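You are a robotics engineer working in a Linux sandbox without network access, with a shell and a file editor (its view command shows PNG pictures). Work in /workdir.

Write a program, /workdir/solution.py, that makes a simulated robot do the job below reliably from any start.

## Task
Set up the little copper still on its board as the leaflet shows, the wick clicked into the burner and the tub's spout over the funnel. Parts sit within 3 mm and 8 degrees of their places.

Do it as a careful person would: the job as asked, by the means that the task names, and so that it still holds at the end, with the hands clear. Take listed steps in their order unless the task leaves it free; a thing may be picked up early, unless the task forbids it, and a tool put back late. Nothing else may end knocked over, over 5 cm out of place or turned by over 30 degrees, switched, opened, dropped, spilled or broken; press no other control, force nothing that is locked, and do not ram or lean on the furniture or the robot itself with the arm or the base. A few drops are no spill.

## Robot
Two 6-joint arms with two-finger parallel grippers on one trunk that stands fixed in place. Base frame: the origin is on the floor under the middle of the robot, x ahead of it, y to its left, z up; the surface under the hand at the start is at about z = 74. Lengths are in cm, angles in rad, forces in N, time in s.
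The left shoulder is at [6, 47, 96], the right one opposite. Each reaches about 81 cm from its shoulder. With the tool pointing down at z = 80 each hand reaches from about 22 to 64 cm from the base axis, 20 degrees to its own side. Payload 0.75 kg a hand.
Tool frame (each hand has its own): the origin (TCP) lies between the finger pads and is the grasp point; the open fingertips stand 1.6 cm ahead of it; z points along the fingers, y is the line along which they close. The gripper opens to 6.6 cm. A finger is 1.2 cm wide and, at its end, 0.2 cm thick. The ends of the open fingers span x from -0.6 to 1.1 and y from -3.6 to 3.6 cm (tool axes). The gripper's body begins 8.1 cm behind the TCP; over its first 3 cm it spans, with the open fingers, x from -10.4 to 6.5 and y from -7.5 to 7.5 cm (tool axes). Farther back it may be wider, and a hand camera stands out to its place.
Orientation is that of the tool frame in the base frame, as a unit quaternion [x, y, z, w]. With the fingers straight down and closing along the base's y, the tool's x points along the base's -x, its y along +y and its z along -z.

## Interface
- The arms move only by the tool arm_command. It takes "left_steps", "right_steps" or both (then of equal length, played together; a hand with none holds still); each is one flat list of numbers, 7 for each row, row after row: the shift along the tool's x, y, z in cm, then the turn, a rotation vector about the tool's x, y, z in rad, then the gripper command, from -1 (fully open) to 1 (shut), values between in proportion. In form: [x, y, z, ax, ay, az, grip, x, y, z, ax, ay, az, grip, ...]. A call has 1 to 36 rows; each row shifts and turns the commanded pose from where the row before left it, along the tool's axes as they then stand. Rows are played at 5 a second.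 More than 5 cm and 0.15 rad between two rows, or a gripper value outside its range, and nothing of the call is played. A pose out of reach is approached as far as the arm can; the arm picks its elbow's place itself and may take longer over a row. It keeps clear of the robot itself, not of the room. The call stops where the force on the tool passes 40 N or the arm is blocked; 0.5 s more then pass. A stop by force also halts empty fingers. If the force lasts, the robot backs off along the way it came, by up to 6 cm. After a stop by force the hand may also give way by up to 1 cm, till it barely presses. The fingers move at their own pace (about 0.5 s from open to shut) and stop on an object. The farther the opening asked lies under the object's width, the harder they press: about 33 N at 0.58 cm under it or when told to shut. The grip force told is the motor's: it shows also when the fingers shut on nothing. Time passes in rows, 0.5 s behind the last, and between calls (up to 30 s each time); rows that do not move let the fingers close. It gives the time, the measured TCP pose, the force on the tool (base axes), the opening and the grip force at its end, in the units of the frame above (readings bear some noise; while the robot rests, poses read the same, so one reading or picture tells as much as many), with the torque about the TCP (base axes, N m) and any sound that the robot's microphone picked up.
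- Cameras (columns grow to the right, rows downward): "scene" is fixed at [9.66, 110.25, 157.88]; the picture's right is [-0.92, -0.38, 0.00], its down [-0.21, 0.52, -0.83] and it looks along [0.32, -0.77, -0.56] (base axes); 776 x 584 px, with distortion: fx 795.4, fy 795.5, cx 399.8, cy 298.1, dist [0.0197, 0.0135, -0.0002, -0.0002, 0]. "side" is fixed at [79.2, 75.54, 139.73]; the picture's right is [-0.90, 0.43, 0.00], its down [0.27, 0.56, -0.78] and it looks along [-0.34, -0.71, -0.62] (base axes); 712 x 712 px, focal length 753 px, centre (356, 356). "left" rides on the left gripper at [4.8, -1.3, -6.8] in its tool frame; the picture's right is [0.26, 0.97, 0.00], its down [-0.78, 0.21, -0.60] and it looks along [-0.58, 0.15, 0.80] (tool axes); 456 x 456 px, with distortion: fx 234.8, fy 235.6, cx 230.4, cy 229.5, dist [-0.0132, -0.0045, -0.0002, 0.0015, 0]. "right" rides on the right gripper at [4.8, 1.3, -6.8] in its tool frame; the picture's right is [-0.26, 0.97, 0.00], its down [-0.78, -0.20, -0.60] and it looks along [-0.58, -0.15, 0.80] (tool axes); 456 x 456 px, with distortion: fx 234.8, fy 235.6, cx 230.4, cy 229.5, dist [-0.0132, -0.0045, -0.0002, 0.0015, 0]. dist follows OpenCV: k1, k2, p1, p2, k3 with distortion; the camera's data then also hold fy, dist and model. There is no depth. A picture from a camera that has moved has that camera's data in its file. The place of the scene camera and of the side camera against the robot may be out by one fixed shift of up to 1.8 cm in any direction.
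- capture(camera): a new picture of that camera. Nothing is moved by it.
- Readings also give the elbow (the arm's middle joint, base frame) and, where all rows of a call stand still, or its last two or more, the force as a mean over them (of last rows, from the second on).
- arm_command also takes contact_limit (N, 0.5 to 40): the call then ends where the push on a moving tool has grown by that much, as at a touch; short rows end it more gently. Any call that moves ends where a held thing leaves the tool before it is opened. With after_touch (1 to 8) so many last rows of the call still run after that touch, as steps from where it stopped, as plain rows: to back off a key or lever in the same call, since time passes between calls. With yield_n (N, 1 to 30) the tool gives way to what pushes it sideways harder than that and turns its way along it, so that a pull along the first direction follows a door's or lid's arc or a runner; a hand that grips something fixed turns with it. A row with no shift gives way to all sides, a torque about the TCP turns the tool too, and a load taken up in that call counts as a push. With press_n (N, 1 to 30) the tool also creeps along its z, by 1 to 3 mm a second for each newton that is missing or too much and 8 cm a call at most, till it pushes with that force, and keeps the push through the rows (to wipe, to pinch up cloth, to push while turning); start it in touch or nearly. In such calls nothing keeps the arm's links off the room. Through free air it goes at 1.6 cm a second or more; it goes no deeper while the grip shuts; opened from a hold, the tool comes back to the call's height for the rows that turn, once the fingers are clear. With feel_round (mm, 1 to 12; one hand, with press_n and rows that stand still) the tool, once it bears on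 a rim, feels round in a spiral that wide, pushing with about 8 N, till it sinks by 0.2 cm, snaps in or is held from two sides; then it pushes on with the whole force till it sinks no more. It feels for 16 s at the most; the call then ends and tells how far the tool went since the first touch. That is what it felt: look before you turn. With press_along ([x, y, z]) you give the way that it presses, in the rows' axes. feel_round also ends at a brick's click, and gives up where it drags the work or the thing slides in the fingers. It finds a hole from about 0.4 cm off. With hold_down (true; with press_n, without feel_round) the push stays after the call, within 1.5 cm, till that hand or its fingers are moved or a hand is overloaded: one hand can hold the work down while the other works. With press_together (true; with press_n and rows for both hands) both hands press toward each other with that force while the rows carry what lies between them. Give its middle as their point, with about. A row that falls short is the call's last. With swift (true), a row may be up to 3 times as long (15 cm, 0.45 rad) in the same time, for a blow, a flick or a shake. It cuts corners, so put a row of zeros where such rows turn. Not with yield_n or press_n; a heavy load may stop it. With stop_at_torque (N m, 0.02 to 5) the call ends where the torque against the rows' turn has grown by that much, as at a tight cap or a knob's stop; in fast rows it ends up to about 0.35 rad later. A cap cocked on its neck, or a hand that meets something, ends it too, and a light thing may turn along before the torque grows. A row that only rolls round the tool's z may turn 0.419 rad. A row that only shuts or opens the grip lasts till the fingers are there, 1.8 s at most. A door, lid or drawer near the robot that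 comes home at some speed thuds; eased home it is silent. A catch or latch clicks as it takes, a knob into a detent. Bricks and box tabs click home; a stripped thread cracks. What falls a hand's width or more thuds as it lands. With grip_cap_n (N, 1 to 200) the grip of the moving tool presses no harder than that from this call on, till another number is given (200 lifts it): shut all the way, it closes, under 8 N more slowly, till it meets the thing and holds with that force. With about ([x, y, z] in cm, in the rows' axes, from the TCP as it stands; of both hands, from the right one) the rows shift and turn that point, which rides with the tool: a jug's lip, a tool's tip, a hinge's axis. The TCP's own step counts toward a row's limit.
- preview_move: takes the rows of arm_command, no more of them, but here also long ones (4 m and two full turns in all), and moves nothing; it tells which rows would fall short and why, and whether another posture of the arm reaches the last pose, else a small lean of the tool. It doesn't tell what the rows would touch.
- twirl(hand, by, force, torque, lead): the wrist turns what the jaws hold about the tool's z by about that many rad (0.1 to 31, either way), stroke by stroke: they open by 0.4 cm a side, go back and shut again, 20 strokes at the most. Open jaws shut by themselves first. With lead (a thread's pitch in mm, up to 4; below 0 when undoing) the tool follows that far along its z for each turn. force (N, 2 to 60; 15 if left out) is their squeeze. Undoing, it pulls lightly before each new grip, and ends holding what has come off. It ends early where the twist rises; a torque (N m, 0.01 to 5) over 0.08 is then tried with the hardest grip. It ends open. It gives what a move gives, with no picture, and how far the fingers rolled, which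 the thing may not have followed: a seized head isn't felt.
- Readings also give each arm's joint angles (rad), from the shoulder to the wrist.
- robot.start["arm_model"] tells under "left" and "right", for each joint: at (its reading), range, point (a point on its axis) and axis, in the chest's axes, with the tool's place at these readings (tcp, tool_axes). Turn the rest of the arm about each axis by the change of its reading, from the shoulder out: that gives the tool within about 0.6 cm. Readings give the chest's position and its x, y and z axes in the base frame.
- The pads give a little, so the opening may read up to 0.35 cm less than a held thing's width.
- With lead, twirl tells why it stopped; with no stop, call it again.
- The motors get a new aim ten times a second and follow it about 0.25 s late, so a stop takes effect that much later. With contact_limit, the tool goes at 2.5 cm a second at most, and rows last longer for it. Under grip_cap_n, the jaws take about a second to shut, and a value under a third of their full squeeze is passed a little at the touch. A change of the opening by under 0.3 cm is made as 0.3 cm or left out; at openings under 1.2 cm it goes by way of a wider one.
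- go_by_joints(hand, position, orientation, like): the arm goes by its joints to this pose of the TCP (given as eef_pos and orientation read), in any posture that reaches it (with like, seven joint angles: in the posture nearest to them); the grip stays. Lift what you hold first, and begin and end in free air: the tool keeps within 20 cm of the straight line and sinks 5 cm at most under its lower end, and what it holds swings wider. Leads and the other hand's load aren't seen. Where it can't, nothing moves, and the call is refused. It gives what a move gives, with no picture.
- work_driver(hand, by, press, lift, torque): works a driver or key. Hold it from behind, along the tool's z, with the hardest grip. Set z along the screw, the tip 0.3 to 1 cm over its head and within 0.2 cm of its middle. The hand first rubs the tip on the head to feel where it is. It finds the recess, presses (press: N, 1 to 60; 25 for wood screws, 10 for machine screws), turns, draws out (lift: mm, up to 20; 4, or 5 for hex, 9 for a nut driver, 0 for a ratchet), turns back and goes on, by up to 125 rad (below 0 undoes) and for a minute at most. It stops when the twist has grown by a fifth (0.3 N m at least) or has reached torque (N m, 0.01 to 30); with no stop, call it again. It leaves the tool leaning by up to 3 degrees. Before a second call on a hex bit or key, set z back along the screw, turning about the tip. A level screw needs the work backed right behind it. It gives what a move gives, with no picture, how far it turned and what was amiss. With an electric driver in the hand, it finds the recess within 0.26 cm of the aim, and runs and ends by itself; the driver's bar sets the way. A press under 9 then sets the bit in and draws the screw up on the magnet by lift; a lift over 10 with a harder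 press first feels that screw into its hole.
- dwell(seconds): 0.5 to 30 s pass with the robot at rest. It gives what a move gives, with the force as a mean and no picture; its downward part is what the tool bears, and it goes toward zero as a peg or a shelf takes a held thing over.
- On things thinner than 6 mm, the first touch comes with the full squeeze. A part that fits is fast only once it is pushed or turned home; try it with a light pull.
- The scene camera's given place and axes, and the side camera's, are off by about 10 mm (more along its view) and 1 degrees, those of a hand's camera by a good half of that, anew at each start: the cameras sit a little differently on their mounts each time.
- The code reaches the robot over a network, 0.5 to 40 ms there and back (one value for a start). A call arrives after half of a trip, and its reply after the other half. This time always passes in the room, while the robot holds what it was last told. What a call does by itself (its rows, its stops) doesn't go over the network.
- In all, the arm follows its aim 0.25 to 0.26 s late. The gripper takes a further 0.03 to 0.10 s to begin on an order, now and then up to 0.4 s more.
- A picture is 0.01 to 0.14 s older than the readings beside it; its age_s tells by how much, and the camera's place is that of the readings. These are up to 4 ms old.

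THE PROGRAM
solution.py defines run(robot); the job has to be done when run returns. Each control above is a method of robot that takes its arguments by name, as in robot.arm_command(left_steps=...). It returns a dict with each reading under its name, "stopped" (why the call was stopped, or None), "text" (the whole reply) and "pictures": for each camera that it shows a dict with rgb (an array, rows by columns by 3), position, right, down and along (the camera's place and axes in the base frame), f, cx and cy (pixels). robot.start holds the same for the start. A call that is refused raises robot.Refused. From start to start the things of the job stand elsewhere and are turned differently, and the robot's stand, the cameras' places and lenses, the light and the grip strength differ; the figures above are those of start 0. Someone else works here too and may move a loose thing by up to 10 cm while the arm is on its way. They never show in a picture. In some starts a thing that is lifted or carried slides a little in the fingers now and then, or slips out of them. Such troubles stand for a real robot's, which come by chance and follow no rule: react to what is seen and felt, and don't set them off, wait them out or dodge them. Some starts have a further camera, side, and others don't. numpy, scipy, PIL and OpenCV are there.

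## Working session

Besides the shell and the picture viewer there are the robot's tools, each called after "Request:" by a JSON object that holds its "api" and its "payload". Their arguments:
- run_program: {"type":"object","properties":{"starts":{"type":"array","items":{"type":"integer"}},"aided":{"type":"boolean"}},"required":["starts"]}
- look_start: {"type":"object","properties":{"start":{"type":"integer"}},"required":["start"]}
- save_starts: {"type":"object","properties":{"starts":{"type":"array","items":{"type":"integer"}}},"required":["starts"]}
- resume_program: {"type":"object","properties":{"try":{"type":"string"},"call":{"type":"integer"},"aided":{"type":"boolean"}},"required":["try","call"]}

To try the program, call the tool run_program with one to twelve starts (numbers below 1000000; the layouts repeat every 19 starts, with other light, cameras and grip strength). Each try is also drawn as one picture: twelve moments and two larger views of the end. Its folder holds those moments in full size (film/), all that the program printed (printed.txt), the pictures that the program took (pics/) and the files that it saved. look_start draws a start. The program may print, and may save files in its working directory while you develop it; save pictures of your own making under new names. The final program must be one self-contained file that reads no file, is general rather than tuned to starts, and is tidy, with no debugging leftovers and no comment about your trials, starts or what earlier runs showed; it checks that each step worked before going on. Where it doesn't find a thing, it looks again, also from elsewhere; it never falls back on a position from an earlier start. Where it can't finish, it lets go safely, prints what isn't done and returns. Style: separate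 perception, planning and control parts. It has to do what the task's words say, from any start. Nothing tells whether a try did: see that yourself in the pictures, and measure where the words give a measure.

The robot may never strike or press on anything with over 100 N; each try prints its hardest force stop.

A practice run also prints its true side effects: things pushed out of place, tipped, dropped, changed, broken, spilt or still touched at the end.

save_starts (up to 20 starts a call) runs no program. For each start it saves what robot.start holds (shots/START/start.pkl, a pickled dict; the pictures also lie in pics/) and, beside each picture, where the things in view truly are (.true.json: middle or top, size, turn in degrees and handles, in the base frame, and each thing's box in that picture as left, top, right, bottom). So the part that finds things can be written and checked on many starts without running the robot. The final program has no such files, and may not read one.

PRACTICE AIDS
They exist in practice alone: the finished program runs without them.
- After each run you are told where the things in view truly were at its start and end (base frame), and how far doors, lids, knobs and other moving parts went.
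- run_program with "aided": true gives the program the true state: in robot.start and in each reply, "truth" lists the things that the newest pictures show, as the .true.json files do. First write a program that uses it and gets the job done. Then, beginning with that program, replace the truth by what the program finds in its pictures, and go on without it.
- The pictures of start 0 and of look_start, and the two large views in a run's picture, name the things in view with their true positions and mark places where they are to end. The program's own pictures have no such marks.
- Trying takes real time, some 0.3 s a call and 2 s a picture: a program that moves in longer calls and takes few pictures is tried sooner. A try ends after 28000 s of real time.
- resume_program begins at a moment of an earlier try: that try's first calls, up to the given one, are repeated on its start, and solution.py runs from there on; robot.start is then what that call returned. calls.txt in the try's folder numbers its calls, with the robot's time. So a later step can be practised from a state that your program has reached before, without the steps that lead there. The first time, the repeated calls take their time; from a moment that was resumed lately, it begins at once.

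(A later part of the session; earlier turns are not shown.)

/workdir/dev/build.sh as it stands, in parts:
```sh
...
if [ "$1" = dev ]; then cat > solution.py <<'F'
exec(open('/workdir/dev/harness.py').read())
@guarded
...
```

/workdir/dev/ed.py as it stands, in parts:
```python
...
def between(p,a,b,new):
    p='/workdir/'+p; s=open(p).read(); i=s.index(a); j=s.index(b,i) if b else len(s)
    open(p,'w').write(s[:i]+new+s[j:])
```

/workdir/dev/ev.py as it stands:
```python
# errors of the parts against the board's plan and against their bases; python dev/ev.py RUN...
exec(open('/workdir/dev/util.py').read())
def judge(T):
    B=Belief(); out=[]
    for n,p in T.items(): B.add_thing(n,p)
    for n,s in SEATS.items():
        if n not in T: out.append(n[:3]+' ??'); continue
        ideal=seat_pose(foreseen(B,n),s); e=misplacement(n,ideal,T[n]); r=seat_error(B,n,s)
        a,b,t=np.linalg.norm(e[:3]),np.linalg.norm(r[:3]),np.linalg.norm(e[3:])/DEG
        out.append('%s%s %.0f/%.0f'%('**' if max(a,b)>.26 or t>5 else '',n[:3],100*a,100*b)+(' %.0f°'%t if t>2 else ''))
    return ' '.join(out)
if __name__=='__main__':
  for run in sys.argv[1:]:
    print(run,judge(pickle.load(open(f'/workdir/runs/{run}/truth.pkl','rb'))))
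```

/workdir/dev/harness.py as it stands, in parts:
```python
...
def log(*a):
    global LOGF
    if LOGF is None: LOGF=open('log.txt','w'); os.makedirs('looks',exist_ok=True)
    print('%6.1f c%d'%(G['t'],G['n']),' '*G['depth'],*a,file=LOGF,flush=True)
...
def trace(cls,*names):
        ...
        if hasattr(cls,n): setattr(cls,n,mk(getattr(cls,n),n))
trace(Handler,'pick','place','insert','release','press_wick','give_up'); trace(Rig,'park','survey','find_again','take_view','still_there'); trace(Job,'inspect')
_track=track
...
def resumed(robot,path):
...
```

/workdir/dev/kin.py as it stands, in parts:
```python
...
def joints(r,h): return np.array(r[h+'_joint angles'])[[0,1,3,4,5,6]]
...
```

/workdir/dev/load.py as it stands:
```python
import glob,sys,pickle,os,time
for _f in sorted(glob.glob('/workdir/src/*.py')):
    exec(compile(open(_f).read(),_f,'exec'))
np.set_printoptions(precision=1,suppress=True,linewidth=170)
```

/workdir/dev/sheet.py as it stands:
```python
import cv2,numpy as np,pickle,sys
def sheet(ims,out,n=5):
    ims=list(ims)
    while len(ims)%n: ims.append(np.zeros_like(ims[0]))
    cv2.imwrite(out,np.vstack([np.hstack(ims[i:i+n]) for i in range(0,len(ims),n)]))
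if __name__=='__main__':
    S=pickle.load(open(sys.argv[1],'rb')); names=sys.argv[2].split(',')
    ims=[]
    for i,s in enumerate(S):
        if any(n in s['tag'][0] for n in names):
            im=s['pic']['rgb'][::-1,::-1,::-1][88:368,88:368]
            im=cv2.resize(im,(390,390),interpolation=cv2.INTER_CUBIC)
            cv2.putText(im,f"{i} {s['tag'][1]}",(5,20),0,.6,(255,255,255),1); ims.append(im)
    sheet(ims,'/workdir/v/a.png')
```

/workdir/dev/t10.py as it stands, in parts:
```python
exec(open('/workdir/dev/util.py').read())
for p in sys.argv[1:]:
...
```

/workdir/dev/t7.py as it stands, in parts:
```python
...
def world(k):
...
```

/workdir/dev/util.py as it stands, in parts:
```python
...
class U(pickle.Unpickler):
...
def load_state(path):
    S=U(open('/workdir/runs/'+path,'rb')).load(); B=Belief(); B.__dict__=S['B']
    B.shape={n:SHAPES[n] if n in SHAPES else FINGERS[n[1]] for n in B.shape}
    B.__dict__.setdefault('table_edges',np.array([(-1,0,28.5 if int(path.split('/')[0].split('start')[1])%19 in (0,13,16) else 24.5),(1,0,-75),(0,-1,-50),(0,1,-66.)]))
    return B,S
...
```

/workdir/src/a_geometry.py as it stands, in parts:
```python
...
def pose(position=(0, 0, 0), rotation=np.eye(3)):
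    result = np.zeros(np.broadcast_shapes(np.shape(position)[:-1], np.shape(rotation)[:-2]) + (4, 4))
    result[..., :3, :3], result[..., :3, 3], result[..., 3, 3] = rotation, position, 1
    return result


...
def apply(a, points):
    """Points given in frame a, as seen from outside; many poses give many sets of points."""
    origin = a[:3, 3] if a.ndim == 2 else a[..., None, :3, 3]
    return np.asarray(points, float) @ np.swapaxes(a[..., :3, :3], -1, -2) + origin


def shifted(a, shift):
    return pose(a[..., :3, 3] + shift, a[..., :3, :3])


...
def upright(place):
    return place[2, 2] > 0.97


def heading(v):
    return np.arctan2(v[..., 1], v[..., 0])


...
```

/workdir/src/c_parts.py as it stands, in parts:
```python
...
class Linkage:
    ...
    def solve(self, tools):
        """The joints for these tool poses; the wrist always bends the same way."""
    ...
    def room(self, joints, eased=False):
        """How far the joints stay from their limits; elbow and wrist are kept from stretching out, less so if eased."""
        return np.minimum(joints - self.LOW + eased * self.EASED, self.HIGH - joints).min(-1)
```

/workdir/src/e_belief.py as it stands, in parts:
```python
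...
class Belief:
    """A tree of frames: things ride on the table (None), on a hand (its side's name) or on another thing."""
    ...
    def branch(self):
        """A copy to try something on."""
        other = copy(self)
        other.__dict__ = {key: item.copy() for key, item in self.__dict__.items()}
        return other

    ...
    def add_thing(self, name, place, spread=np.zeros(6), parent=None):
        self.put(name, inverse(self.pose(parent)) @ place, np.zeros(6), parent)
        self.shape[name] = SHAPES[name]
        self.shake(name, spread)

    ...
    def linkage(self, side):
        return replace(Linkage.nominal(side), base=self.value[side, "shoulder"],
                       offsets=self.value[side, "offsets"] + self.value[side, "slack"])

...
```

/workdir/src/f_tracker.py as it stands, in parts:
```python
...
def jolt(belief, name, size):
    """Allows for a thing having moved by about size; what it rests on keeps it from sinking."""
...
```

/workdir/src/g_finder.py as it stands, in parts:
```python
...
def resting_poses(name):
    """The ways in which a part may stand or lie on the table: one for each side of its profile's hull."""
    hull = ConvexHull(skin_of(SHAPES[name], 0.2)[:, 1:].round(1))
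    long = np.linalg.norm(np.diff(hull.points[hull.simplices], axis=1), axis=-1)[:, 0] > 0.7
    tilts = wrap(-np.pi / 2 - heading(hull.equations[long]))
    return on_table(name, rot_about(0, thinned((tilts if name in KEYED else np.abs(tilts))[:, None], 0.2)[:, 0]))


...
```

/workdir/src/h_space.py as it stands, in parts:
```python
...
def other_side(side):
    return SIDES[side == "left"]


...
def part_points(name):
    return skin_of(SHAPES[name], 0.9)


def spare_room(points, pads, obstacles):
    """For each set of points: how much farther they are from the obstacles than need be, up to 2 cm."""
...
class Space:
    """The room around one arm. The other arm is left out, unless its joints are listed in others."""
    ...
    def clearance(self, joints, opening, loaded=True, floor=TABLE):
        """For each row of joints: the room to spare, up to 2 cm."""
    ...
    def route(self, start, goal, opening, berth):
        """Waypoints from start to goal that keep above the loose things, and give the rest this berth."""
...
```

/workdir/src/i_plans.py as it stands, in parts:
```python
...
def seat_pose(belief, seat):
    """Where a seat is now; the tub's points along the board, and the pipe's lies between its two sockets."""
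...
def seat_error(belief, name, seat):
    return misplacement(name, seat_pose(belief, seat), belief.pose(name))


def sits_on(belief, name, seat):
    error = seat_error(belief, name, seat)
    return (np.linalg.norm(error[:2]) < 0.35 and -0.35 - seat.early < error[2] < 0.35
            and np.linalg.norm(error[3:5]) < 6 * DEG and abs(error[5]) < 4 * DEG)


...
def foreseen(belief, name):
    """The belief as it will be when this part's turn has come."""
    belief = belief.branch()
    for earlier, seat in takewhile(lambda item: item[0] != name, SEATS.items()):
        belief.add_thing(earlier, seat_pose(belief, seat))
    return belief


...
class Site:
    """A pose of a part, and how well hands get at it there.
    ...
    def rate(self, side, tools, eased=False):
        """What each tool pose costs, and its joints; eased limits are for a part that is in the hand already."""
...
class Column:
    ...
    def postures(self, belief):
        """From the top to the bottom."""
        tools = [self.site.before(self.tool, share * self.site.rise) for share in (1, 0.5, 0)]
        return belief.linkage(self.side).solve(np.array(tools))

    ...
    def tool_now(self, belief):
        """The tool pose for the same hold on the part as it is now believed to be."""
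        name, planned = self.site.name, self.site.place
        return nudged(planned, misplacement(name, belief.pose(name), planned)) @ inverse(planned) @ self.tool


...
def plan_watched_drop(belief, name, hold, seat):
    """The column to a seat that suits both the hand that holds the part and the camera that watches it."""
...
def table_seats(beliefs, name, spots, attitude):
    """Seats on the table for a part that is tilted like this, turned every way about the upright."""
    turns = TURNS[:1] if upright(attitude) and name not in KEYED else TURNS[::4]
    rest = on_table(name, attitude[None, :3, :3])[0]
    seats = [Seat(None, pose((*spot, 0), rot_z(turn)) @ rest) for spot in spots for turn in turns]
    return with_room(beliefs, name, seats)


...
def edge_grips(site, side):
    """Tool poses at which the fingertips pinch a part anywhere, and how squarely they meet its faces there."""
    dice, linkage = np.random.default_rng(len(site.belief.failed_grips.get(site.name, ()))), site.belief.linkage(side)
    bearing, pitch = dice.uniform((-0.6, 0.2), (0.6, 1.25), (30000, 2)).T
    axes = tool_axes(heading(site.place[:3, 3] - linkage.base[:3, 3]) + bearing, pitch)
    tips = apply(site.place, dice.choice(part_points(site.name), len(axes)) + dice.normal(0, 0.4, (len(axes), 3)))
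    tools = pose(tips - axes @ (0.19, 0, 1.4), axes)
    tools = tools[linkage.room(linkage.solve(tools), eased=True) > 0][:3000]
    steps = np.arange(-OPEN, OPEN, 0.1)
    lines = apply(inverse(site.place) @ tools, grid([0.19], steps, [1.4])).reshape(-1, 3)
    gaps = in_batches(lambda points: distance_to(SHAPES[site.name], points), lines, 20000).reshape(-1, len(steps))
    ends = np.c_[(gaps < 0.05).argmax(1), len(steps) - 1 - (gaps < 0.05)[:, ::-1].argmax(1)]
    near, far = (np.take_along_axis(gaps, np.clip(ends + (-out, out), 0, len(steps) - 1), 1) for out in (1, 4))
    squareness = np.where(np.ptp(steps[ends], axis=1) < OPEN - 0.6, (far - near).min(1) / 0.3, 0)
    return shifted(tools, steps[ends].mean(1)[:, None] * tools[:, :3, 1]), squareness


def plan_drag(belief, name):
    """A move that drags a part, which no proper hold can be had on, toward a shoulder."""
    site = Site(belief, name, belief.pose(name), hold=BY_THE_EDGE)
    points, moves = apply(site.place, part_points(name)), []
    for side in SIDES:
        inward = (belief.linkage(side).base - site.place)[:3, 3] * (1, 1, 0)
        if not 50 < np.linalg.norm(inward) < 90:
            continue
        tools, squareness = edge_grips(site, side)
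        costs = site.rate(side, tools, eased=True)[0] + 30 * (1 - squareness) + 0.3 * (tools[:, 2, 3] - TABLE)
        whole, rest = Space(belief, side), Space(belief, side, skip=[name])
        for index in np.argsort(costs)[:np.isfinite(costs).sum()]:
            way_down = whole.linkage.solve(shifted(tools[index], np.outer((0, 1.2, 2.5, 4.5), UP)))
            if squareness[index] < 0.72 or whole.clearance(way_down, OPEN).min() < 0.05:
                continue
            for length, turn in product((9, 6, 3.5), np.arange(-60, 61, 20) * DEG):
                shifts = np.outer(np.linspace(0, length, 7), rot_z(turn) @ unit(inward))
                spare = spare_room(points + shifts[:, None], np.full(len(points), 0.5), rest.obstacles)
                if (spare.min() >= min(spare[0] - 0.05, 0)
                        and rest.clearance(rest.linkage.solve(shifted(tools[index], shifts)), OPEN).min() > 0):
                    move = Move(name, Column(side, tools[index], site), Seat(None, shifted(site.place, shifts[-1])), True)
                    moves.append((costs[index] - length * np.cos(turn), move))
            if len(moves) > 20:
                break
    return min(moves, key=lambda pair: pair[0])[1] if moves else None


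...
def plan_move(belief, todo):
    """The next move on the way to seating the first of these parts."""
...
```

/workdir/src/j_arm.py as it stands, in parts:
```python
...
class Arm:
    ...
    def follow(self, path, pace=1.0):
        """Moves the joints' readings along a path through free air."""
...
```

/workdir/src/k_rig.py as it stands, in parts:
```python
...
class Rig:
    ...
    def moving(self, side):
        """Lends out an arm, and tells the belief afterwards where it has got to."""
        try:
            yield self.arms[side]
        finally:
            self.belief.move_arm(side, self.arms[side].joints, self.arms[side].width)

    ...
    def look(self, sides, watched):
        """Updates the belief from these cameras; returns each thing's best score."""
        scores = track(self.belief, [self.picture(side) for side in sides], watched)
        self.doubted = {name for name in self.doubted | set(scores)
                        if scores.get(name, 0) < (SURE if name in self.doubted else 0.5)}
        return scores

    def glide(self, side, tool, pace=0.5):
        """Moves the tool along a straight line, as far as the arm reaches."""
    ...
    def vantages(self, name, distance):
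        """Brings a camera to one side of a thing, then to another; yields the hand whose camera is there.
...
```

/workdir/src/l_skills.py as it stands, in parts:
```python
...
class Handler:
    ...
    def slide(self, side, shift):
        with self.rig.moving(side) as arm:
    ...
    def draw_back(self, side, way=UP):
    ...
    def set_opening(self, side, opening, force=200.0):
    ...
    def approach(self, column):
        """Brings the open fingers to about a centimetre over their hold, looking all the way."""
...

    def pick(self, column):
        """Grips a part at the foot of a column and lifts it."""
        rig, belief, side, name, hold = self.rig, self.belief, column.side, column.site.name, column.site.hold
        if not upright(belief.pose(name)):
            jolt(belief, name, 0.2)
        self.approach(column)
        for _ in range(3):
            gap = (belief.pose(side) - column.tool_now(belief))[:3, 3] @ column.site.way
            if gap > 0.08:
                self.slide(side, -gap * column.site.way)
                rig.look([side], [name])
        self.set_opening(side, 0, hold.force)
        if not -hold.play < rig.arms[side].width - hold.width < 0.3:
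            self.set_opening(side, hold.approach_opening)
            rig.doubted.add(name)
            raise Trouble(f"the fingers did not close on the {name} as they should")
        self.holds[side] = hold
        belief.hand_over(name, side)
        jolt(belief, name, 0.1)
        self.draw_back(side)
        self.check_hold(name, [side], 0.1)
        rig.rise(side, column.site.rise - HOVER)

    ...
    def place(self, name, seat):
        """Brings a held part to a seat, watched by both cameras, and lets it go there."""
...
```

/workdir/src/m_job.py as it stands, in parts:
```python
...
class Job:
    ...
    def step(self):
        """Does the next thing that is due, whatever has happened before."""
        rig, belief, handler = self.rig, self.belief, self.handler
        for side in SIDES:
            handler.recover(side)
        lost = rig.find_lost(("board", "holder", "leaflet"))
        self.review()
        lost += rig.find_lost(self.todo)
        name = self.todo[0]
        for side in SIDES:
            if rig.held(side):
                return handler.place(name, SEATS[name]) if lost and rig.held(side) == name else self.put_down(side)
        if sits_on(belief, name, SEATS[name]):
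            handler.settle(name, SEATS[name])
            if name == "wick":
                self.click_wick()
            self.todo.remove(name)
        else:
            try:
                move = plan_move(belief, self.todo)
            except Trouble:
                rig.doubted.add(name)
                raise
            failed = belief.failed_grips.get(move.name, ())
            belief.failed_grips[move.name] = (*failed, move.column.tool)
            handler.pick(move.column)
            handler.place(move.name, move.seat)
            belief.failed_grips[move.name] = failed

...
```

```bash
cd /workdir && ls runs/056_start418/ | grep -v state | head; ls runs/056_start418/film | tail -4; cat > dev/t11.py <<'E'
exec(open('/workdir/dev/util.py').read())
B,S=load_state(sys.argv[1]); name=S['job']['todo'][0]
site = Site(B, name, B.pose(name), hold=BY_THE_EDGE)
for side in SIDES:
    tools,sq=edge_grips(site,side); c=site.rate(side,tools,eased=True)[0]; whole=Space(B,side)
    ok=np.isfinite(c)&(sq>.72); print(side,len(tools),np.isfinite(c).sum(),(sq>.72).sum(),ok.sum())
    for i in np.flatnonzero(ok)[:12]: print(tools[i,:3,3],whole.clearance(whole.linkage.solve(shifted(tools[i], np.outer((0, 1.2, 2.5, 4.5), UP))),OPEN))
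print(spare_room(apply(site.place,part_points(name))[None],np.full(len(part_points(name)),.5),Space(B,'left',skip=[name]).obstacles))
E
OMP_NUM_THREADS=1 python dev/t11.py 056_start418/state_730.pkl
```

```text
calls.txt
film
film.png
log.txt
looks
pics
printed.txt
sends.pkl
solution.py
truth.pkl
08_416s.png
09_516s.png
10_708s.png
11_803s.png
left 3000 0 366 0
right 167 0 1 0
[-1.37]
```

View /workdir/runs/056_start418/film/11_803s.png

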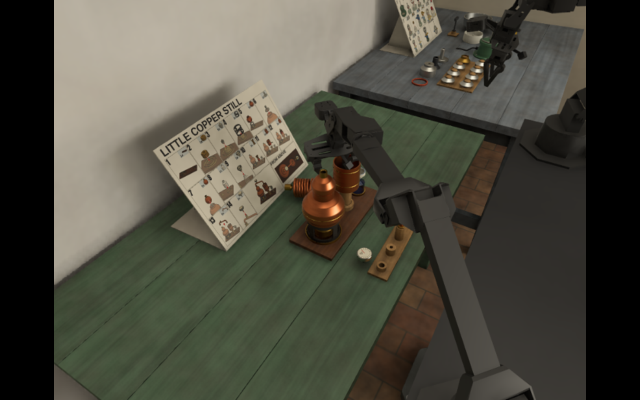

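```bash
cd /workdir && python - <<'E'
from dev.ed import sub
sub('src/l_skills.py','''    def pick(self, column):
        """Grips a part at the foot of a column and lifts it."""
        rig, belief, side, name, hold = self.rig, self.belief, column.side, column.site.name, column.site.hold
        if not upright(belief.pose(name)):
            jolt(belief, name, 0.2)
        self.approach(column)
        for _ in range(3):
            gap = (belief.pose(side) - column.tool_now(belief))[:3, 3] @ column.site.way
            if gap > 0.08:
                self.slide(side, -gap * column.site.way)
                rig.look([side], [name])
        self.set_opening(side, 0, hold.force)
''','''    def close_on(self, column):
        """Goes down a column and shuts the fingers at its foot."""
        belief, side, name = self.belief, column.side, column.site.name
        if not upright(belief.pose(name)):
            jolt(belief, name, 0.2)
        self.approach(column)
        for _ in range(3):
            gap = (belief.pose(side) - column.tool_now(belief))[:3, 3] @ column.site.way
            if gap > 0.08:
                self.slide(side, -gap * column.site.way)
                self.rig.look([side], [name])
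        self.set_opening(side, 0, column.site.hold.force)

    def drag(self, column, seat):
        """Pinches a part and draws it over the table; where it has got to is looked for afterwards."""
        rig, belief, side, name = self.rig, self.belief, column.side, column.site.name
        self.close_on(column)
        rig.doubted.add(name)
        start, shift = belief.pose(side), (seat.place - belief.pose(name))[:3, 3] * (1, 1, 0)
        for offset in (0.3 * UP, shift + 0.3 * UP, shift):
            rig.glide(side, shifted(start, offset), 0.12)
        belief.add_thing(name, seat.place, np.ones(6))
        self.set_opening(side, OPEN)
        self.draw_back(side)

    def pick(self, column):
        """Grips a part at the foot of a column and lifts it."""
        rig, belief, side, name, hold = self.rig, self.belief, column.side, column.site.name, column.site.hold
        self.close_on(column)
''')
sub('src/m_job.py','''            handler.pick(move.column)
            handler.place(move.name, move.seat)
''','''            if move.dragged:
                return handler.drag(move.column, move.seat)
            handler.pick(move.column)
            handler.place(move.name, move.seat)
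''')
sub('dev/harness.py',"trace(Handler,'pick',","trace(Handler,'drag','pick',")
E
cat > solution.py <<'F'
exec(open('/workdir/dev/harness.py').read())
@guarded
def run(robot):
    job=resumed(robot,'055_start411/state_781.pkl'); job.MOST_TROUBLES=5
    job.run()
F
python -c "
exec(open('/workdir/dev/harness.py').read())" && echo ok
```

```text
ok
```

Request:
{"api": "resume_program", "payload": {"try": "055_start411", "call": 781, "aided": true}}

```text
start 411: the program ran to its end; ended at 1184 s after 298 calls; force stops 0; side effects: none; picture: runs/057_start411/film.png
truly, at the start (base frame, cm): still board middle [49.3, 6.5, 75.5], turned 102.0 degrees; spirit burner middle [46.0, 51.5, 75.3], turned -4.0 degrees; iron trivet middle [34.6, 37.8, 77.1], turned 138.0 degrees; copper boiler middle [49.4, 33.4, 78.4], turned -101.0 degrees; mash sieve middle [60.3, 52.7, 75.6], turned 167.0 degrees; copper helmet middle [72.5, 41.8, 77.3], turned 8.0 degrees; oak pillar middle [49.7, -36.4, 78.3], turned 177.0 degrees; cooling tub middle [69.0, -23.0, 77.9], turned 146.0 degrees; copper coil middle [33.4, -17.5, 78.2], turned -20.0 degrees; swan neck pipe middle [29.9, 7.7, 79.5], turned -89.0 degrees; dial thermometer middle [29.7, 19.7, 77.0], turned -89.0 degrees; blue flask middle [47.7, -19.0, 76.8], turned 119.0 degrees; small funnel middle [38.7, -28.2, 75.5], turned -173.0 degrees; wick plug middle [26.3, 1.2, 75.0], turned -61.0 degrees; pipe holder middle [29.9, 10.7, 76.5], turned -89.0 degrees; leaflet middle [70.5, 10.2, 87.3], turned -91.0 degrees
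truly, at the end (base frame, cm): still board middle [49.3, 6.5, 75.5], turned 102.0 degrees; spirit burner middle [51.0, -1.4, 76.7], turned -167.0 degrees; iron trivet middle [51.0, -1.4, 78.5], turned 21.0 degrees; copper boiler middle [51.1, -1.4, 85.4], turned 159.0 degrees; mash sieve middle [51.0, -1.4, 89.9], turned 70.0 degrees; copper helmet middle [51.0, -1.3, 92.3], turned -23.0 degrees; oak pillar middle [48.4, 10.5, 79.6], turned -72.0 degrees; cooling tub middle [47.9, 12.6, 87.1], turned 103.0 degrees; copper coil middle [48.5, 10.6, 88.5], turned -8.0 degrees; swan neck pipe middle [49.7, 4.7, 96.0], turned 102.0 degrees; dial thermometer middle [50.1, 2.4, 100.6], turned -6.0 degrees; blue flask middle [46.7, 17.8, 78.2], turned 94.0 degrees; small funnel middle [46.7, 17.7, 81.4], turned -173.0 degrees; wick plug middle [51.0, -1.4, 78.4], turned 121.0 degrees; pipe holder middle [29.4, 11.1, 76.5], turned -89.0 degrees
Not sure: the pipe does not seem to be in its place any more
The still is set up.
```

```bash
cd /workdir && head -40 runs/057_start411/log.txt | cut -c1-190; echo ...; grep -n "inspect" -A12 runs/057_start411/log.txt | cut -c1-200; python dev/ev.py 057_start411
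```

```text
   0.0 c781  STATE 781 ['tub'] MB 93
   0.0 c781  find_again tub
   0.0 c781   park left
   0.0 c781   take_view right [ 77.38 -20.7   74.  ] ['tub']
 859.0 c783   park left
 859.0 c783   take_view right [ 77.38 -20.7   74.  ] ['tub']
 861.7 c785   found ['tub'] 2 {} 8.1s
 861.7 c785   park left
 861.7 c785   take_view right [ 77.46 -20.63  74.  ] ['tub']
 871.8 c787   park left
 871.8 c787   take_view right [ 77.46 -20.63  74.  ] ['tub']
 874.5 c789   found ['tub'] 4 {'tub': (1.0, [77.5, -20.6, 74.0], 0, 143)} 13.6s
 874.5 c789  drag tub col(right [ 74.19 -18.56  82.77] lean54 b27 rise10.5) seat(None [ 69.03 -23.69  74.  ])
 893.8 c791   L1 r tub=93 moved [-0.03  0.    0.  ] |  w6.60
 895.0 c793   L2 r tub=92 moved [-0.06 -0.01  0.  ] |  w6.60
 896.1 c795   L3 r tub=91 moved [-0.01 -0.01  0.  ] |  w6.60
 898.3 c798   L4 r tub=89 moved [0.01 0.01 0.  ] | spo70 w6.60
 899.8 c800   L5 r tub=89 moved [ 0.04  0.03 -0.  ] | spo75 w6.60
 905.1 c801   opening 0.00 -> 0.35
 913.5 c805   opening 6.60 -> 6.60
 915.5 c806  STATE 806 ['tub'] MB 196
 916.2 c807  find_again tub
 916.2 c807   park left
 916.2 c807   take_view right [ 69.03 -23.69  74.  ] ['tub']
 918.2 c809   park left
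 918.2 c809   take_view right [ 69.03 -23.69  74.  ] ['tub']
 921.0 c811   found ['tub'] 2 {'tub': (1.0, [68.1, -24.7, 74.0], 0, 120)} 9.5s
 921.0 c811  pick tub col(right [ 68.49 -28.1   82.  ] lean36 b10 rise10.5)
 935.0 c814   L6 r tub=96 moved [-0.   -0.03  0.  ] |  w1.71
 936.2 c816   L7 r tub=91 moved [-0.02  0.02  0.  ] |  w1.71
 937.3 c818   L8 r tub=90 moved [ 0.01 -0.01 -0.  ] |  w1.71
 940.6 c822   L9 r tub=90 moved [-0.01 -0.   -0.  ] | spo88 w1.71
 942.8 c825   L10 r tub=90 moved [-0.  0. -0.] | spo90 w1.71
 946.1 c829   L11 r tub=90 moved [-0.  0. -0.] | spo90 w1.71
 947.2 c831   L12 r tub=90 moved [ 0.  0. -0.] | spo91 w1.71
 948.1 c833   L13 r tub=90 moved [0. 0. 0.] | spo93 w1.71
 949.0 c835   L14 r tub=88 moved [-0. -0.  0.] | spo91 w1.71
 950.1 c836   opening 0.00 -> 0.35
 952.8 c838   L15 r tub=90 inhand [0.01 0.03 0.07] | spo91 w0.33
 954.5 c839  place tub seat(None [ 40. -10.  74.])
...
197:1173.5 c1073  inspect
198-1173.5 c1073   park right
199-1176.8 c1074   take_view left [50.89  1.76 98.94] ['thermometer']
200-1178.4 c1076   L91 l boiler=91 moved [0. 0. 0.] | pip91 tub92 coi82 hel86 the93 w6.54
201-1178.4 c1076   park right
202-1178.4 c1076   take_view left [47.74 17.28 79.95] ['funnel']
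203-1181.0 c1078   L92 l boiler=67 moved [ 0.04 -0.06  0.  ] | hol88 pip88 boa93 tub92 tri88 pil84 coi91 hel92 fla91 the97 fun94 spo87 w6.54
204-1181.0 c1078  park left
205-1184.0 c1079  park right
206-1184.0 c1079  park left
207-1184.0 c1079  park right
208-1184.0 c1079  END real 1092 cpu 77 MB 196
057_start411 bur 8/8 wic 11/7 tri 8/8 boi 16/10 sie 8/10 hel 4/14 fla 22/22 fun 24/14 pil 11/11 tub 17/6 coi 19/14 pip 16/7 the 23/11
```

```bash
cd /workdir && sed -n '/pick pipe/,$p' runs/057_start411/log.txt | cut -c1-170 | grep -v "L[0-9]* " | head -40; cat > dev/t12.py <<'E'
exec(open('/workdir/dev/util.py').read())
for i in sys.argv[2:]:
    d,pics,w,val,par,tr=U(open('/workdir/runs/%s/looks/%03d.pkl'%(sys.argv[1],int(i)),'rb')).load()
    B=Belief(); B.__dict__=d; B.shape={n:SHAPES[n] if n in SHAPES else FINGERS[n[1]] for n in B.shape}; B.value=val; B.parent=par
    print(i,seat_error(B,'pipe',SEATS['pipe'])*[1,1,1,57,57,57],B.parent['pipe'],B.pose('helmet')[:3,3],B.pose('coil')[:3,3],B.pose('pipe')[:3,3])
E
python dev/t12.py 057_start411 78 80 85 90 91 92
```

```text
1073.6 c964  pick pipe col(left [33.54 16.82 83.92] lean48 b-112 rise10.4)
1083.7 c975   opening 0.00 -> 1.25
1087.7 c978  place pipe seat(coil )
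1087.7 c978   park right
1094.7 c980   take_view right
1097.9 c985   insert pipe seat(coil ) ['right', 'left'] [-0.05  0.03 -0.  ]
1100.4 c988    steer h3.69 lack [0.4  0.05 0.62] tilt [-0.4 -0.8 -0. ] doubt 0.19  F [ 11. -11.   1.]
1101.8 c991    steer h2.49 lack [ 0.39 -0.13  0.53] tilt [-0.2 -0.7 -0.1] doubt 0.18  F [ 7. -6.  1.]
1105.5 c996    steer h1.96 lack [ 0.02 -0.01  0.27] tilt [ 0.7 -0.2  0. ] doubt 0.19  F [ 3. -2.  2.]
1107.1 c999    lower h0.69 lack [ 0.04  0.02 -0.18] tilt [ 0.8 -0.2 -0.2] doubt 0.20  F [ 4. -3.  4.]
1108.7 c1002    lower h-0.15 lack [ 0.09 -0.03 -0.2 ] tilt [ 0.5 -0.4 -0.2] doubt 0.20  F [ 3. -4.  3.]
1108.7 c1002   release pipe seat(coil ) ['right', 'left'] <<run_path>.Site object at 0x7fd609988560>
1110.2 c1003    opening 2.58 -> 2.54
1114.9 c1009    settle pipe [ 0.12 -0.03 -0.03  0.27 -0.03 -0.56]
1114.9 c1009  STATE 1009 ['pipe'] MB 196
1114.9 c1009  settle pipe [ 0.12 -0.03  0.    0.    0.   -0.56]
1114.9 c1009  STATE 1009 ['thermometer'] MB 196
1114.9 c1009  pick thermometer col(left [30.85 19.8  79.01] lean42 b-128 rise9.2)
1132.0 c1027   opening 0.00 -> 3.66
1135.7 c1030  place thermometer seat(pipe )
1135.7 c1030   park right
1144.0 c1032   take_view right
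1147.6 c1037   insert thermometer seat(pipe ) ['right', 'left'] [ 0.    0.01 -0.  ]
1149.6 c1040    steer h4.20 lack [ 0.16 -0.3   0.56] tilt [-0.6 -0.7 -0. ] doubt 0.03 true [ 0.1  -0.24  0.6 ] F [ 11. -10.   2.]
1151.1 c1043    steer h3.00 lack [ 0.25 -0.08  0.53] tilt [-0.4 -0.6 -0. ] doubt 0.03 true [ 0.2  -0.04  0.6 ] F [ 9. -8.  3.]
1158.1 c1051    steer h2.47 lack [ 0.07 -0.06  0.6 ] tilt [ 0.2 -0.4  0. ] doubt 0.03 true [ 0.   -0.04  0.57] F [ 6. -6.  2.]
1162.9 c1057    steer h2.50 lack [0.03 0.03 0.2 ] tilt [ 0.6 -0.3  0. ] doubt 0.02 true [0.   0.06 0.2 ] F [ 6. -6.  2.]
1164.6 c1060    lower h1.20 lack [ 0.08  0.02 -0.05] tilt [ 0.6 -0.3  0. ] doubt 0.04 true [0.1  0.06 0.  ] F [ 6. -7.  2.]
1166.5 c1063    lower h-0.15 lack [ 0.07 -0.01 -0.41] tilt [0.6 0.  0. ] doubt 0.04 true [ 0.   -0.04 -0.35] F [ 5. -5.  3.]
1167.9 c1066    lower h-0.15 lack [ 0.06  0.02 -0.23] tilt [ 0.6 -0.   0. ] doubt 0.04 true [ 0.   -0.04 -0.15] F [ 5. -5.  2.]
1167.9 c1066   release thermometer seat(pipe ) ['right', 'left'] <<run_path>.Site object at 0x7fd609988560>
1169.5 c1067    opening 5.00 -> 5.05
1173.5 c1073    settle thermometer [ 0.02 -0.    0.01  0.15  0.36 -0.  ]
1173.5 c1073  STATE 1073 ['thermometer'] MB 196
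1173.5 c1073  settle thermometer [ 0.02 -0.    0.   -0.    0.   -0.  ]
1173.5 c1073  inspect
1173.5 c1073   park right
1176.8 c1074   take_view left [50.89  1.76 98.94] ['thermometer']
1178.4 c1076   park right
1178.4 c1076   take_view left [47.74 17.28 79.95] ['funnel']
78 [ 0.12 -0.03 -0.    0.   -0.   -0.56] coil [51.69 -1.9  89.  ] [49.3  10.03 84.32] [50.37  4.09 91.52]
80 [ 0.07 -0.04 -0.01  0.02  0.31 -0.41] coil [51.7 -1.9 89. ] [49.33 10.02 84.32] [50.43  4.1  91.52]
85 [ 0.06 -0.03 -0.01  0.11  0.44 -0.43] coil [51.72 -1.89 89.  ] [49.38 10.01 84.31] [50.46  4.1  91.52]
90 [ 0.08 -0.03 -0.01  0.19  0.4  -0.37] coil [51.75 -1.89 89.  ] [49.43  9.98 84.31] [50.47  4.08 91.52]
91 [ 0.07 -0.03 -0.02  0.16  0.43 -0.31] coil [51.76 -1.89 89.  ] [49.43  9.99 84.31] [50.48  4.09 91.53]
92 [ 0.28 -0.26 -0.04  0.18  0.31  1.15] coil [52.08 -2.2  88.96] [49.45  9.95 84.32] [50.52  4.05 91.53]
```

```bash
cd /workdir && python - <<'E'
from dev.ed import sub,between
between('src/m_job.py','        watched, scores = ["boiler"','    def clear_hands','''        watched, right = ["boiler", "helmet", "flask", "funnel", "tub", "pipe", "thermometer"], {}
        for target in ("thermometer", "funnel"):
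            for side in islice(self.rig.vantages(target, 26), 1):
                for name, score in self.rig.look([side], watched).items():
                    in_place = score >= 0.5 and (name not in SEATS or sits_on(self.belief, name, SEATS[name]))
                    right[name] = in_place or right.get(name, False)
        for name in watched + ["spout"]:
            if not right.get(name, True):
                print(f"Not sure: the {name} does not seem to be in its place any more")

''')
E
cat > dev/t9.py <<'E'
exec(open('/workdir/dev/t7.py').read().split("if __name__")[0])
def play(b,todo,most=5):
    line=''
    for _ in range(most):
        try: m=plan_move(b,todo)
        except Trouble as e: return line+' FAIL'
        g=seat_pose(b,m.seat)
        if m.seat is SEATS[todo[0]]: return line+' ok(%s)'%m.column.side[0]
        line+=' %s%s:%s(%d,%d z%.1f h%d)'%('DRAG ' if m.dragged else '',m.name[:3],m.seat.base or '',*g[:2,3],g[2,2],heading(g[:3,2])/DEG)
        b.add_thing(m.name,g)
    return line+' LOOP'
if __name__=='__main__':
  for k in map(int,sys.argv[1:]):
    B,T=world(k); B=foreseen(B,'pipe'); d=np.random.default_rng(k)
    for rest in resting_poses('pipe')[:2]:
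        mid=(B.pose('holder')[:2,3]+B.pose('board')[:2,3])/2
        seats=table_seats([B],'pipe',mid+d.normal(size=(12,2))*(7,14),rest)
        for s in d.choice(seats,1):
            b=B.branch(); b.add_thing('pipe',s.place); t=time.time()
            print(k,s.place[:3,3],int(heading(s.place[:3,2])/DEG),play(b,['pipe','thermometer']),int(time.time()-t),flush=True)
E
(OMP_NUM_THREADS=1 timeout 560 python dev/t9.py 0 1 2 3 4 5 > /tmp/a.txt & OMP_NUM_THREADS=1 timeout 560 python dev/t9.py 6 7 8 9 10 11 > /tmp/b.txt; wait); cat /tmp/a.txt /tmp/b.txt
```

```text
0 [43.15 22.23 75.12] 90  ok(l) 7
0 [41.85 23.51 75.12] 110  pip:holder(39,7 z1.0 h31) ok(l) 7
1 [ 41.11 -20.84  75.12] -30  pip:(48,-28 z-0.0 h129) ok(r) 12
1 [ 39.56 -19.78  75.12] -50  pip:holder(33,1 z1.0 h61) ok(l) 5
2 [42.97 -6.6  75.12] -110  pip:holder(34,-2 z1.0 h-45) ok(l) 6
2 [44.63 30.69 75.12] 149  pip:(40,38 z-0.0 h-90) pip:holder(34,5 z1.0 h45) ok(l) 27
3 [ 52.64 -33.18  75.12] 90  FAIL 16
3 [ 43.04 -36.99  75.12] -130  pip:(40,-40 z-0.0 h69) ok(r) 10
4 [42.25 25.26 75.12] 9  pip:(40,40 z-0.0 h-110) ok(l) 16
4 [39.18 13.67 75.12] -90  pip:(40,40 z-0.0 h-50) pip:holder(32,2 z1.0 h-45) ok(l) 39
5 [ 42.71 -18.62  75.12] -110  pip:holder(35,-4 z1.0 h-46) ok(l) 7
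6 [45.67 25.17 75.12] 90  pip:(42,38 z-0.0 h90) FAIL 25
6 [32.26 17.22 75.12] 70  ok(l) 4
7 [41.62 20.66 75.12] 49  ok(l) 6Traceback (most recent call last):
  File "/workdir/dev/t9.py", line 20, in <module>
    print(k,s.place[:3,3],int(heading(s.place[:3,2])/DEG),play(b,['pipe','thermometer']),int(time.time()-t),flush=True)
                                                          ~~~~^^^^^^^^^^^^^^^^^^^^^^^^^^
  File "/workdir/dev/t9.py", line 5, in play
    try: m=plan_move(b,todo)
           ~~~~~~~~~^^^^^^^^
  File "/workdir/src/i_plans.py", line 467, in plan_move
    move = plan_unblocking(belief, name, later) or plan_drag(belief, name)
                                                   ~~~~~~~~~^^^^^^^^^^^^^^
  File "/workdir/src/i_plans.py", line 416, in plan_drag
    tools, squareness = edge_grips(site, side)
                        ~~~~~~~~~~^^^^^^^^^^^^
  File "/workdir/src/i_plans.py", line 401, in edge_grips
    gaps = in_batches(lambda points: distance_to(SHAPES[site.name], points), lines, 20000).reshape(-1, len(steps))
           ~~~~~~~~~~^^^^^^^^^^^^^^^^^^^^^^^^^^^^^^^^^^^^^^^^^^^^^^^^^^^^^^^^^^^^^^^^^^^^^
  File "/workdir/src/a_geometry.py", line 141, in in_batches
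    return np.concatenate([function(rows[first:first + size]) for first in range(0, len(rows), size)])
           ~~~~~~~~~~~~~~^^^^^^^^^^^^^^^^^^^^^^^^^^^^^^^^^^^^^^^^^^^^^^^^^^^^^^^^^^^^^^^^^^^^^^^^^^^^^
ValueError: need at least one array to concatenate
Traceback (most recent call last):
  File "/workdir/dev/t9.py", line 20, in <module>
    print(k,s.place[:3,3],int(heading(s.place[:3,2])/DEG),play(b,['pipe','thermometer']),int(time.time()-t),flush=True)
                                                          ~~~~^^^^^^^^^^^^^^^^^^^^^^^^^^
  File "/workdir/dev/t9.py", line 5, in play
    try: m=plan_move(b,todo)
           ~~~~~~~~~^^^^^^^^
  File "/workdir/src/i_plans.py", line 467, in plan_move
    move = plan_unblocking(belief, name, later) or plan_drag(belief, name)
                                                   ~~~~~~~~~^^^^^^^^^^^^^^
  File "/workdir/src/i_plans.py", line 416, in plan_drag
    tools, squareness = edge_grips(site, side)
                        ~~~~~~~~~~^^^^^^^^^^^^
  File "/workdir/src/i_plans.py", line 401, in edge_grips
    gaps = in_batches(lambda points: distance_to(SHAPES[site.name], points), lines, 20000).reshape(-1, len(steps))
           ~~~~~~~~~~^^^^^^^^^^^^^^^^^^^^^^^^^^^^^^^^^^^^^^^^^^^^^^^^^^^^^^^^^^^^^^^^^^^^^
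  File "/workdir/src/a_geometry.py", line 141, in in_batches
    return np.concatenate([function(rows[first:first + size]) for first in range(0, len(rows), size)])
           ~~~~~~~~~~~~~~^^^^^^^^^^^^^^^^^^^^^^^^^^^^^^^^^^^^^^^^^^^^^^^^^^^^^^^^^^^^^^^^^^^^^^^^^^^^^
ValueError: need at least one array to concatenate
```

```bash
cd /workdir && python - <<'E'
from dev.ed import sub
sub('src/i_plans.py','''    tools = tools[linkage.room(linkage.solve(tools), eased=True) > 0][:3000]
''','''    tools = tools[np.argsort(linkage.room(linkage.solve(tools), eased=True) < 0, kind="stable")[:3000]]
''')
E
(OMP_NUM_THREADS=1 timeout 560 python dev/t9.py 5 7 8 9 10 11 12 > /tmp/a.txt & OMP_NUM_THREADS=1 timeout 560 python dev/t9.py 13 14 15 16 17 18 > /tmp/b.txt; wait); cat /tmp/a.txt /tmp/b.txt
```

```text
5 [ 42.71 -18.62  75.12] -110  pip:holder(35,-4 z1.0 h-46) ok(l) 8
5 [ 45.82 -29.32  75.12] -10  FAIL 21
7 [41.62 20.66 75.12] 49  ok(l) 6
7 [ 39.89 -33.33  75.12] -90  FAIL 20
8 [38.85 23.11 75.12] 49  ok(l) 5
8 [ 40.68 -22.48  75.12] -90  pip:(44,-26 z-0.0 h-90) FAIL 32
9 [37.22 32.31 75.12] 130  pip:(42,28 z-0.0 h49) ok(l) 14
9 [ 50.71 -19.5   75.12] -50  pip:(48,-32 z-0.0 h-50) FAIL 37
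10 [ 41.19 -22.72  75.12] 170  pip:(46,-20 z-0.0 h129) pip:holder(33,4 z1.0 h33) ok(l) 13
13 [ 39.08 -17.35  75.12] -30  pip:holder(36,8 z1.0 h-61) ok(l) 6
13 [ 50.46 -12.78  75.12] -90  pip:(40,-22 z-0.0 h110) pip:holder(37,16 z1.0 h44) ok(l) 23
14 [41.76 46.2  75.12] 170  pip:(52,48 z-0.0 h-150) ok(l) 14
14 [45.12 -7.76 75.12] -130  pip:(46,-20 z-0.0 h-130) FAIL 37
15 [41.58 37.85 75.12] 130  pip:(46,52 z-0.0 h-70) ok(l) 11
15 [33.23 -7.86 75.12] -90  pip:(40,-14 z-0.0 h-90) DRAG pip:(38,-5 z-0.0 h-90) pip:(40,-14 z-0.0 h-90) DRAG pip:(38,-5 z-0.0 h-90) pip:(40,-14 z-0.0 h-90) LOOP 85
16 [54.28 22.53 75.12] 90  pip:holder(34,4 z1.0 h-112) pip:holder(39,14 z1.0 h67) ok(l) 7
16 [53.29 27.12 75.12] 110  pip:holder(39,14 z1.0 h67) ok(l) 5
17 [35.97 -8.29 75.12] -70  pip:(34,-22 z-0.0 h89) ok(l) 9
17 [43.7  34.49 75.12] 149  pip:(40,54 z-0.0 h-90) pip:holder(35,16 z1.0 h42) ok(l) 21
18 [45.42 -6.61 75.12] -110  pip:holder(36,10 z1.0 h3) ok(l) 7
18 [ 50.07 -19.    75.12] -130  pip:(42,-22 z-0.0 h109) pip:holder(35,9 z1.0 h-11) ok(l) 30Traceback (most recent call last):
  File "/workdir/dev/t9.py", line 18, in <module>
    for s in d.choice(seats,1):
             ~~~~~~~~^^^^^^^^^
  File "numpy/random/_generator.pyx", line 869, in numpy.random._generator.Generator.choice
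ValueError: a cannot be empty unless no samples are taken
```

```bash
cd /workdir && python - <<'E'
from dev.ed import sub
sub('src/i_plans.py','''    """A move that drags a part, which no proper hold can be had on, toward a shoulder."""
    site = Site(belief, name, belief.pose(name), hold=BY_THE_EDGE)
    points, moves = apply(site.place, part_points(name)), []
    for side in SIDES:
        inward = (belief.linkage(side).base - site.place)[:3, 3] * (1, 1, 0)
        if not 50 < np.linalg.norm(inward) < 90:
            continue
''','''    """A move that drags a far part toward a shoulder, where it can be held properly."""
    site = Site(belief, name, belief.pose(name), hold=BY_THE_EDGE)
    points, moves = apply(site.place, part_points(name)), []
    inwards = np.array([(belief.linkage(side).base - site.place)[:3, 3] * (1, 1, 0) for side in SIDES])
    for side, inward in zip(SIDES, inwards) if np.linalg.norm(inwards, axis=1).min() > 55 else ():
''')
E
for r in 400 406 407 408 409 410 413 414 417; do echo $r $(grep "STATE.*pipe" runs/056_start$r/log.txt | head -1 | awk '{print $4}') $(grep "pick pipe" runs/056_start$r/log.txt | cut -c14-80 | tr '\n' ';') $(grep "found \['board" runs/056_start$r/log.txt | head -1 | cut -c30-90); done
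```

```text
400 691 pick pipe col(left [30.95 -6.4 84.33] lean27 b-59 rise9.5); 0 {'board': (1.12, [46.4, 0.7, 74.0], 0, -80)} 3.4s
406 707 pick pipe col(left [32.28 3.4 84.3 ] lean35 b-27 rise9.5); 0 {'board': (1.08, [50.1, 0.6, 74.0], 0, -94)} 3.5s
407 623 pick pipe col(left [32.8 2.49 84.35] lean27 b-29 rise9.5); 0 {'board': (1.11, [44.3, 2.0, 74.0], 0, -90)} 4.6s
408 712 pick pipe col(left [28.31 -3.32 84.29] lean36 b-31 rise9.5); 0 {'board': (1.1, [46.0, -2.9, 74.0], 0, -97)} 4.8s
409 588 pick pipe col(left [29.42 -1.63 84.35] lean28 b-45 rise9.5); 0 {'board': (1.12, [48.6, 8.7, 74.0], 0, -89)} 4.5s
410 854 pick pipe col(left [29.31 11.68 84.33] lean19 b-35 rise9.5); 0 {'board': (1.11, [48.4, 10.7, 74.0], 0, -92)} 3.5s
413 656 pick pipe col(left [30.86 5.27 84.32] lean28 b-28 rise9.5); 0 {'board': (1.09, [48.7, 10.3, 74.0], 0, -89)} 4.5s
414 736 pick pipe col(left [29.1 12.64 84.35] lean20 b-25 rise9.5); 0 {'board': (1.11, [46.2, 16.6, 74.0], 0, -90)} 4.4s
417 864 pick pipe col(left [30.52 7.13 84.35] lean27 b-26 rise9.5); 0 {'board': (1.08, [50.8, 10.9, 74.0], 0, -87)} 3.9s
```

```bash
cd /workdir && cat > dev/stub_drop.py <<'F'
exec(open('/workdir/dev/harness.py').read())
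CASES={400:(691,.3),406:(707,.45),409:(588,.3),413:(656,.4),417:(864,.25),407:(623,.3)}
@guarded
def run(robot):
    k=int(os.getcwd().split('start')[-1]); call,share=CASES[k]
    job=resumed(robot,'056_start%d/state_%d.pkl'%(k,call)); job.MOST_TROUBLES=8; rig,B=job.rig,job.belief
    m=plan_move(B,job.todo); job.handler.pick(m.column); side=m.column.side
    goal=plan_watched_drop(B,m.name,m.column.site.hold,m.seat).postures(B)[0]
    path=Space(B,side,[B.joints[other_side(side)]]).route(B.joints[side],goal,1.3,1.5)
    with rig.moving(side) as arm: arm.follow([arm.joints+share*(path[0]-arm.joints)],.7)
    log('INJECT',B.pose(m.name)[:3,3]); job.handler.set_opening(side,3.5); job.handler.set_opening(side,0)
    job.run()
F
cp dev/stub_drop.py solution.py; python -c "
exec(open('/workdir/dev/harness.py').read())" && echo ok
```

```text
ok
```

Request:
{"api": "resume_program", "payload": {"try": "056_start400", "call": 691, "aided": true}}

```text
start 400: the program ran to its end; ended at 1140 s after 312 calls; force stops 0; side effects: none; picture: runs/058_start400/film.png
truly, at the start (base frame, cm): still board middle [46.5, 0.9, 75.5], turned -80.0 degrees; spirit burner middle [40.2, 40.0, 75.3], turned 130.0 degrees; iron trivet middle [38.3, 24.7, 77.1], turned -107.0 degrees; copper boiler middle [52.1, 25.5, 78.4], turned -90.0 degrees; mash sieve middle [62.1, 31.5, 75.6], turned -24.0 degrees; copper helmet middle [51.0, 38.5, 77.3], turned 92.0 degrees; oak pillar middle [42.4, -24.8, 78.3], turned 155.0 degrees; cooling tub middle [54.7, -25.8, 77.9], turned 17.0 degrees; copper coil middle [51.8, -40.8, 78.2], turned 129.0 degrees; swan neck pipe middle [31.1, -9.2, 79.5], turned -89.0 degrees; dial thermometer middle [60.7, -0.7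, 75.7], turned 30.0 degrees; blue flask middle [33.5, -38.5, 76.8], turned -57.0 degrees; small funnel middle [40.8, -34.2, 75.5], turned 69.0 degrees; wick plug middle [40.0, 32.9, 75.0], turned 158.0 degrees; pipe holder middle [31.1, -6.1, 76.5], turned -89.0 degrees
truly, at the end (base frame, cm): still board middle [46.5, 0.9, 75.5], turned -80.0 degrees; spirit burner middle [45.0, 8.9, 76.7], turned -2.0 degrees; iron trivet middle [45.1, 8.7, 78.5], turned -30.0 degrees; copper boiler middle [45.1, 8.8, 85.4], turned -122.0 degrees; mash sieve middle [45.0, 8.8, 89.9], turned -59.0 degrees; copper helmet middle [45.2, 8.8, 92.3], turned 20.0 degrees; oak pillar middle [47.2, -3.0, 79.6], turned 135.0 degrees; cooling tub middle [47.6, -5.0, 87.1], turned -81.0 degrees; copper coil middle [47.2, -3.0, 88.5], turned -155.0 degrees; swan neck pipe middle [46.2, 3.0, 96.0], turned -81.0 degrees; dial thermometer middle [45.8, 5.4, 100.6], turned -13.0 degrees; blue flask middle [48.5, -10.4, 78.2], turned -106.0 degrees; small funnel middle [48.6, -10.4, 81.4], turned 69.0 degrees; wick plug middle [45.0, 8.9, 78.4], turned 47.0 degrees; pipe holder middle [30.7, -5.8, 76.5], turned -88.0 degrees
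A step did not work: the pipe does not sit in its place
The still is set up.
```

Request:
{"api": "resume_program", "payload": {"try": "056_start409", "call": 588, "aided": true}}

```text
start 409: the program ran to its end; ended at 989 s after 275 calls; force stops 1, the hardest at 40 N; side effects: none; picture: runs/059_start409/film.png
truly, at the start (base frame, cm): still board middle [48.6, 8.0, 75.5], turned -90.0 degrees; spirit burner middle [41.3, 49.7, 75.3], turned 104.0 degrees; iron trivet middle [42.6, 33.5, 77.1], turned -126.0 degrees; copper boiler middle [58.6, 35.2, 78.4], turned 23.0 degrees; mash sieve middle [33.8, 52.5, 75.6], turned 131.0 degrees; copper helmet middle [58.4, 48.1, 77.3], turned -113.0 degrees; oak pillar middle [33.8, -31.9, 78.3], turned -6.0 degrees; cooling tub middle [63.6, -20.3, 77.9], turned -28.0 degrees; copper coil middle [62.2, -5.2, 78.2], turned -173.0 degrees; swan neck pipe middle [29.8, -4.7, 79.5], turned -86.0 degrees; dial thermometer middle [28.8, 7.3, 77.0], turned -86.0 degrees; blue flask middle [36.9, -23.8, 76.8], turned -61.0 degrees; small funnel middle [51.9, -12.7, 75.5], turned -171.0 degrees; wick plug middle [37.9, 15.5, 75.0], turned -137.0 degrees; pipe holder middle [29.5, -1.6, 76.5], turned -86.0 degrees; leaflet middle [78.3, 16.7, 87.3], turned -94.0 degrees
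truly, at the end (base frame, cm): still board middle [48.6, 8.0, 75.5], turned -90.0 degrees; spirit burner middle [48.5, 16.1, 76.7], turned -52.0 degrees; iron trivet middle [48.6, 16.0, 78.5], turned -130.0 degrees; copper boiler middle [48.6, 16.0, 85.4], turned -9.0 degrees; mash sieve middle [48.6, 15.9, 89.9], turned -21.0 degrees; copper helmet middle [48.6, 15.9, 92.3], turned -154.0 degrees; oak pillar middle [48.5, 4.1, 79.6], turned 109.0 degrees; cooling tub middle [48.4, 2.0, 87.1], turned -92.0 degrees; copper coil middle [48.6, 4.1, 88.5], turned -152.0 degrees; swan neck pipe middle [48.5, 10.0, 96.0], turned -90.0 degrees; dial thermometer middle [48.5, 12.4, 100.6], turned -50.0 degrees; blue flask middle [48.5, -3.4, 78.2], turned 28.0 degrees; small funnel middle [48.4, -3.4, 81.4], turned -121.0 degrees; wick plug middle [48.5, 16.1, 78.4], turned 109.0 degrees
A step did not work: the pipe does not sit in its place
A step did not work: the right arm stopped: stopped in row 4 (right hand): the force on the tool passed its limit at 40 N (the readings are from after the stop); the commanded pose is now the measured one
The still is set up.
```

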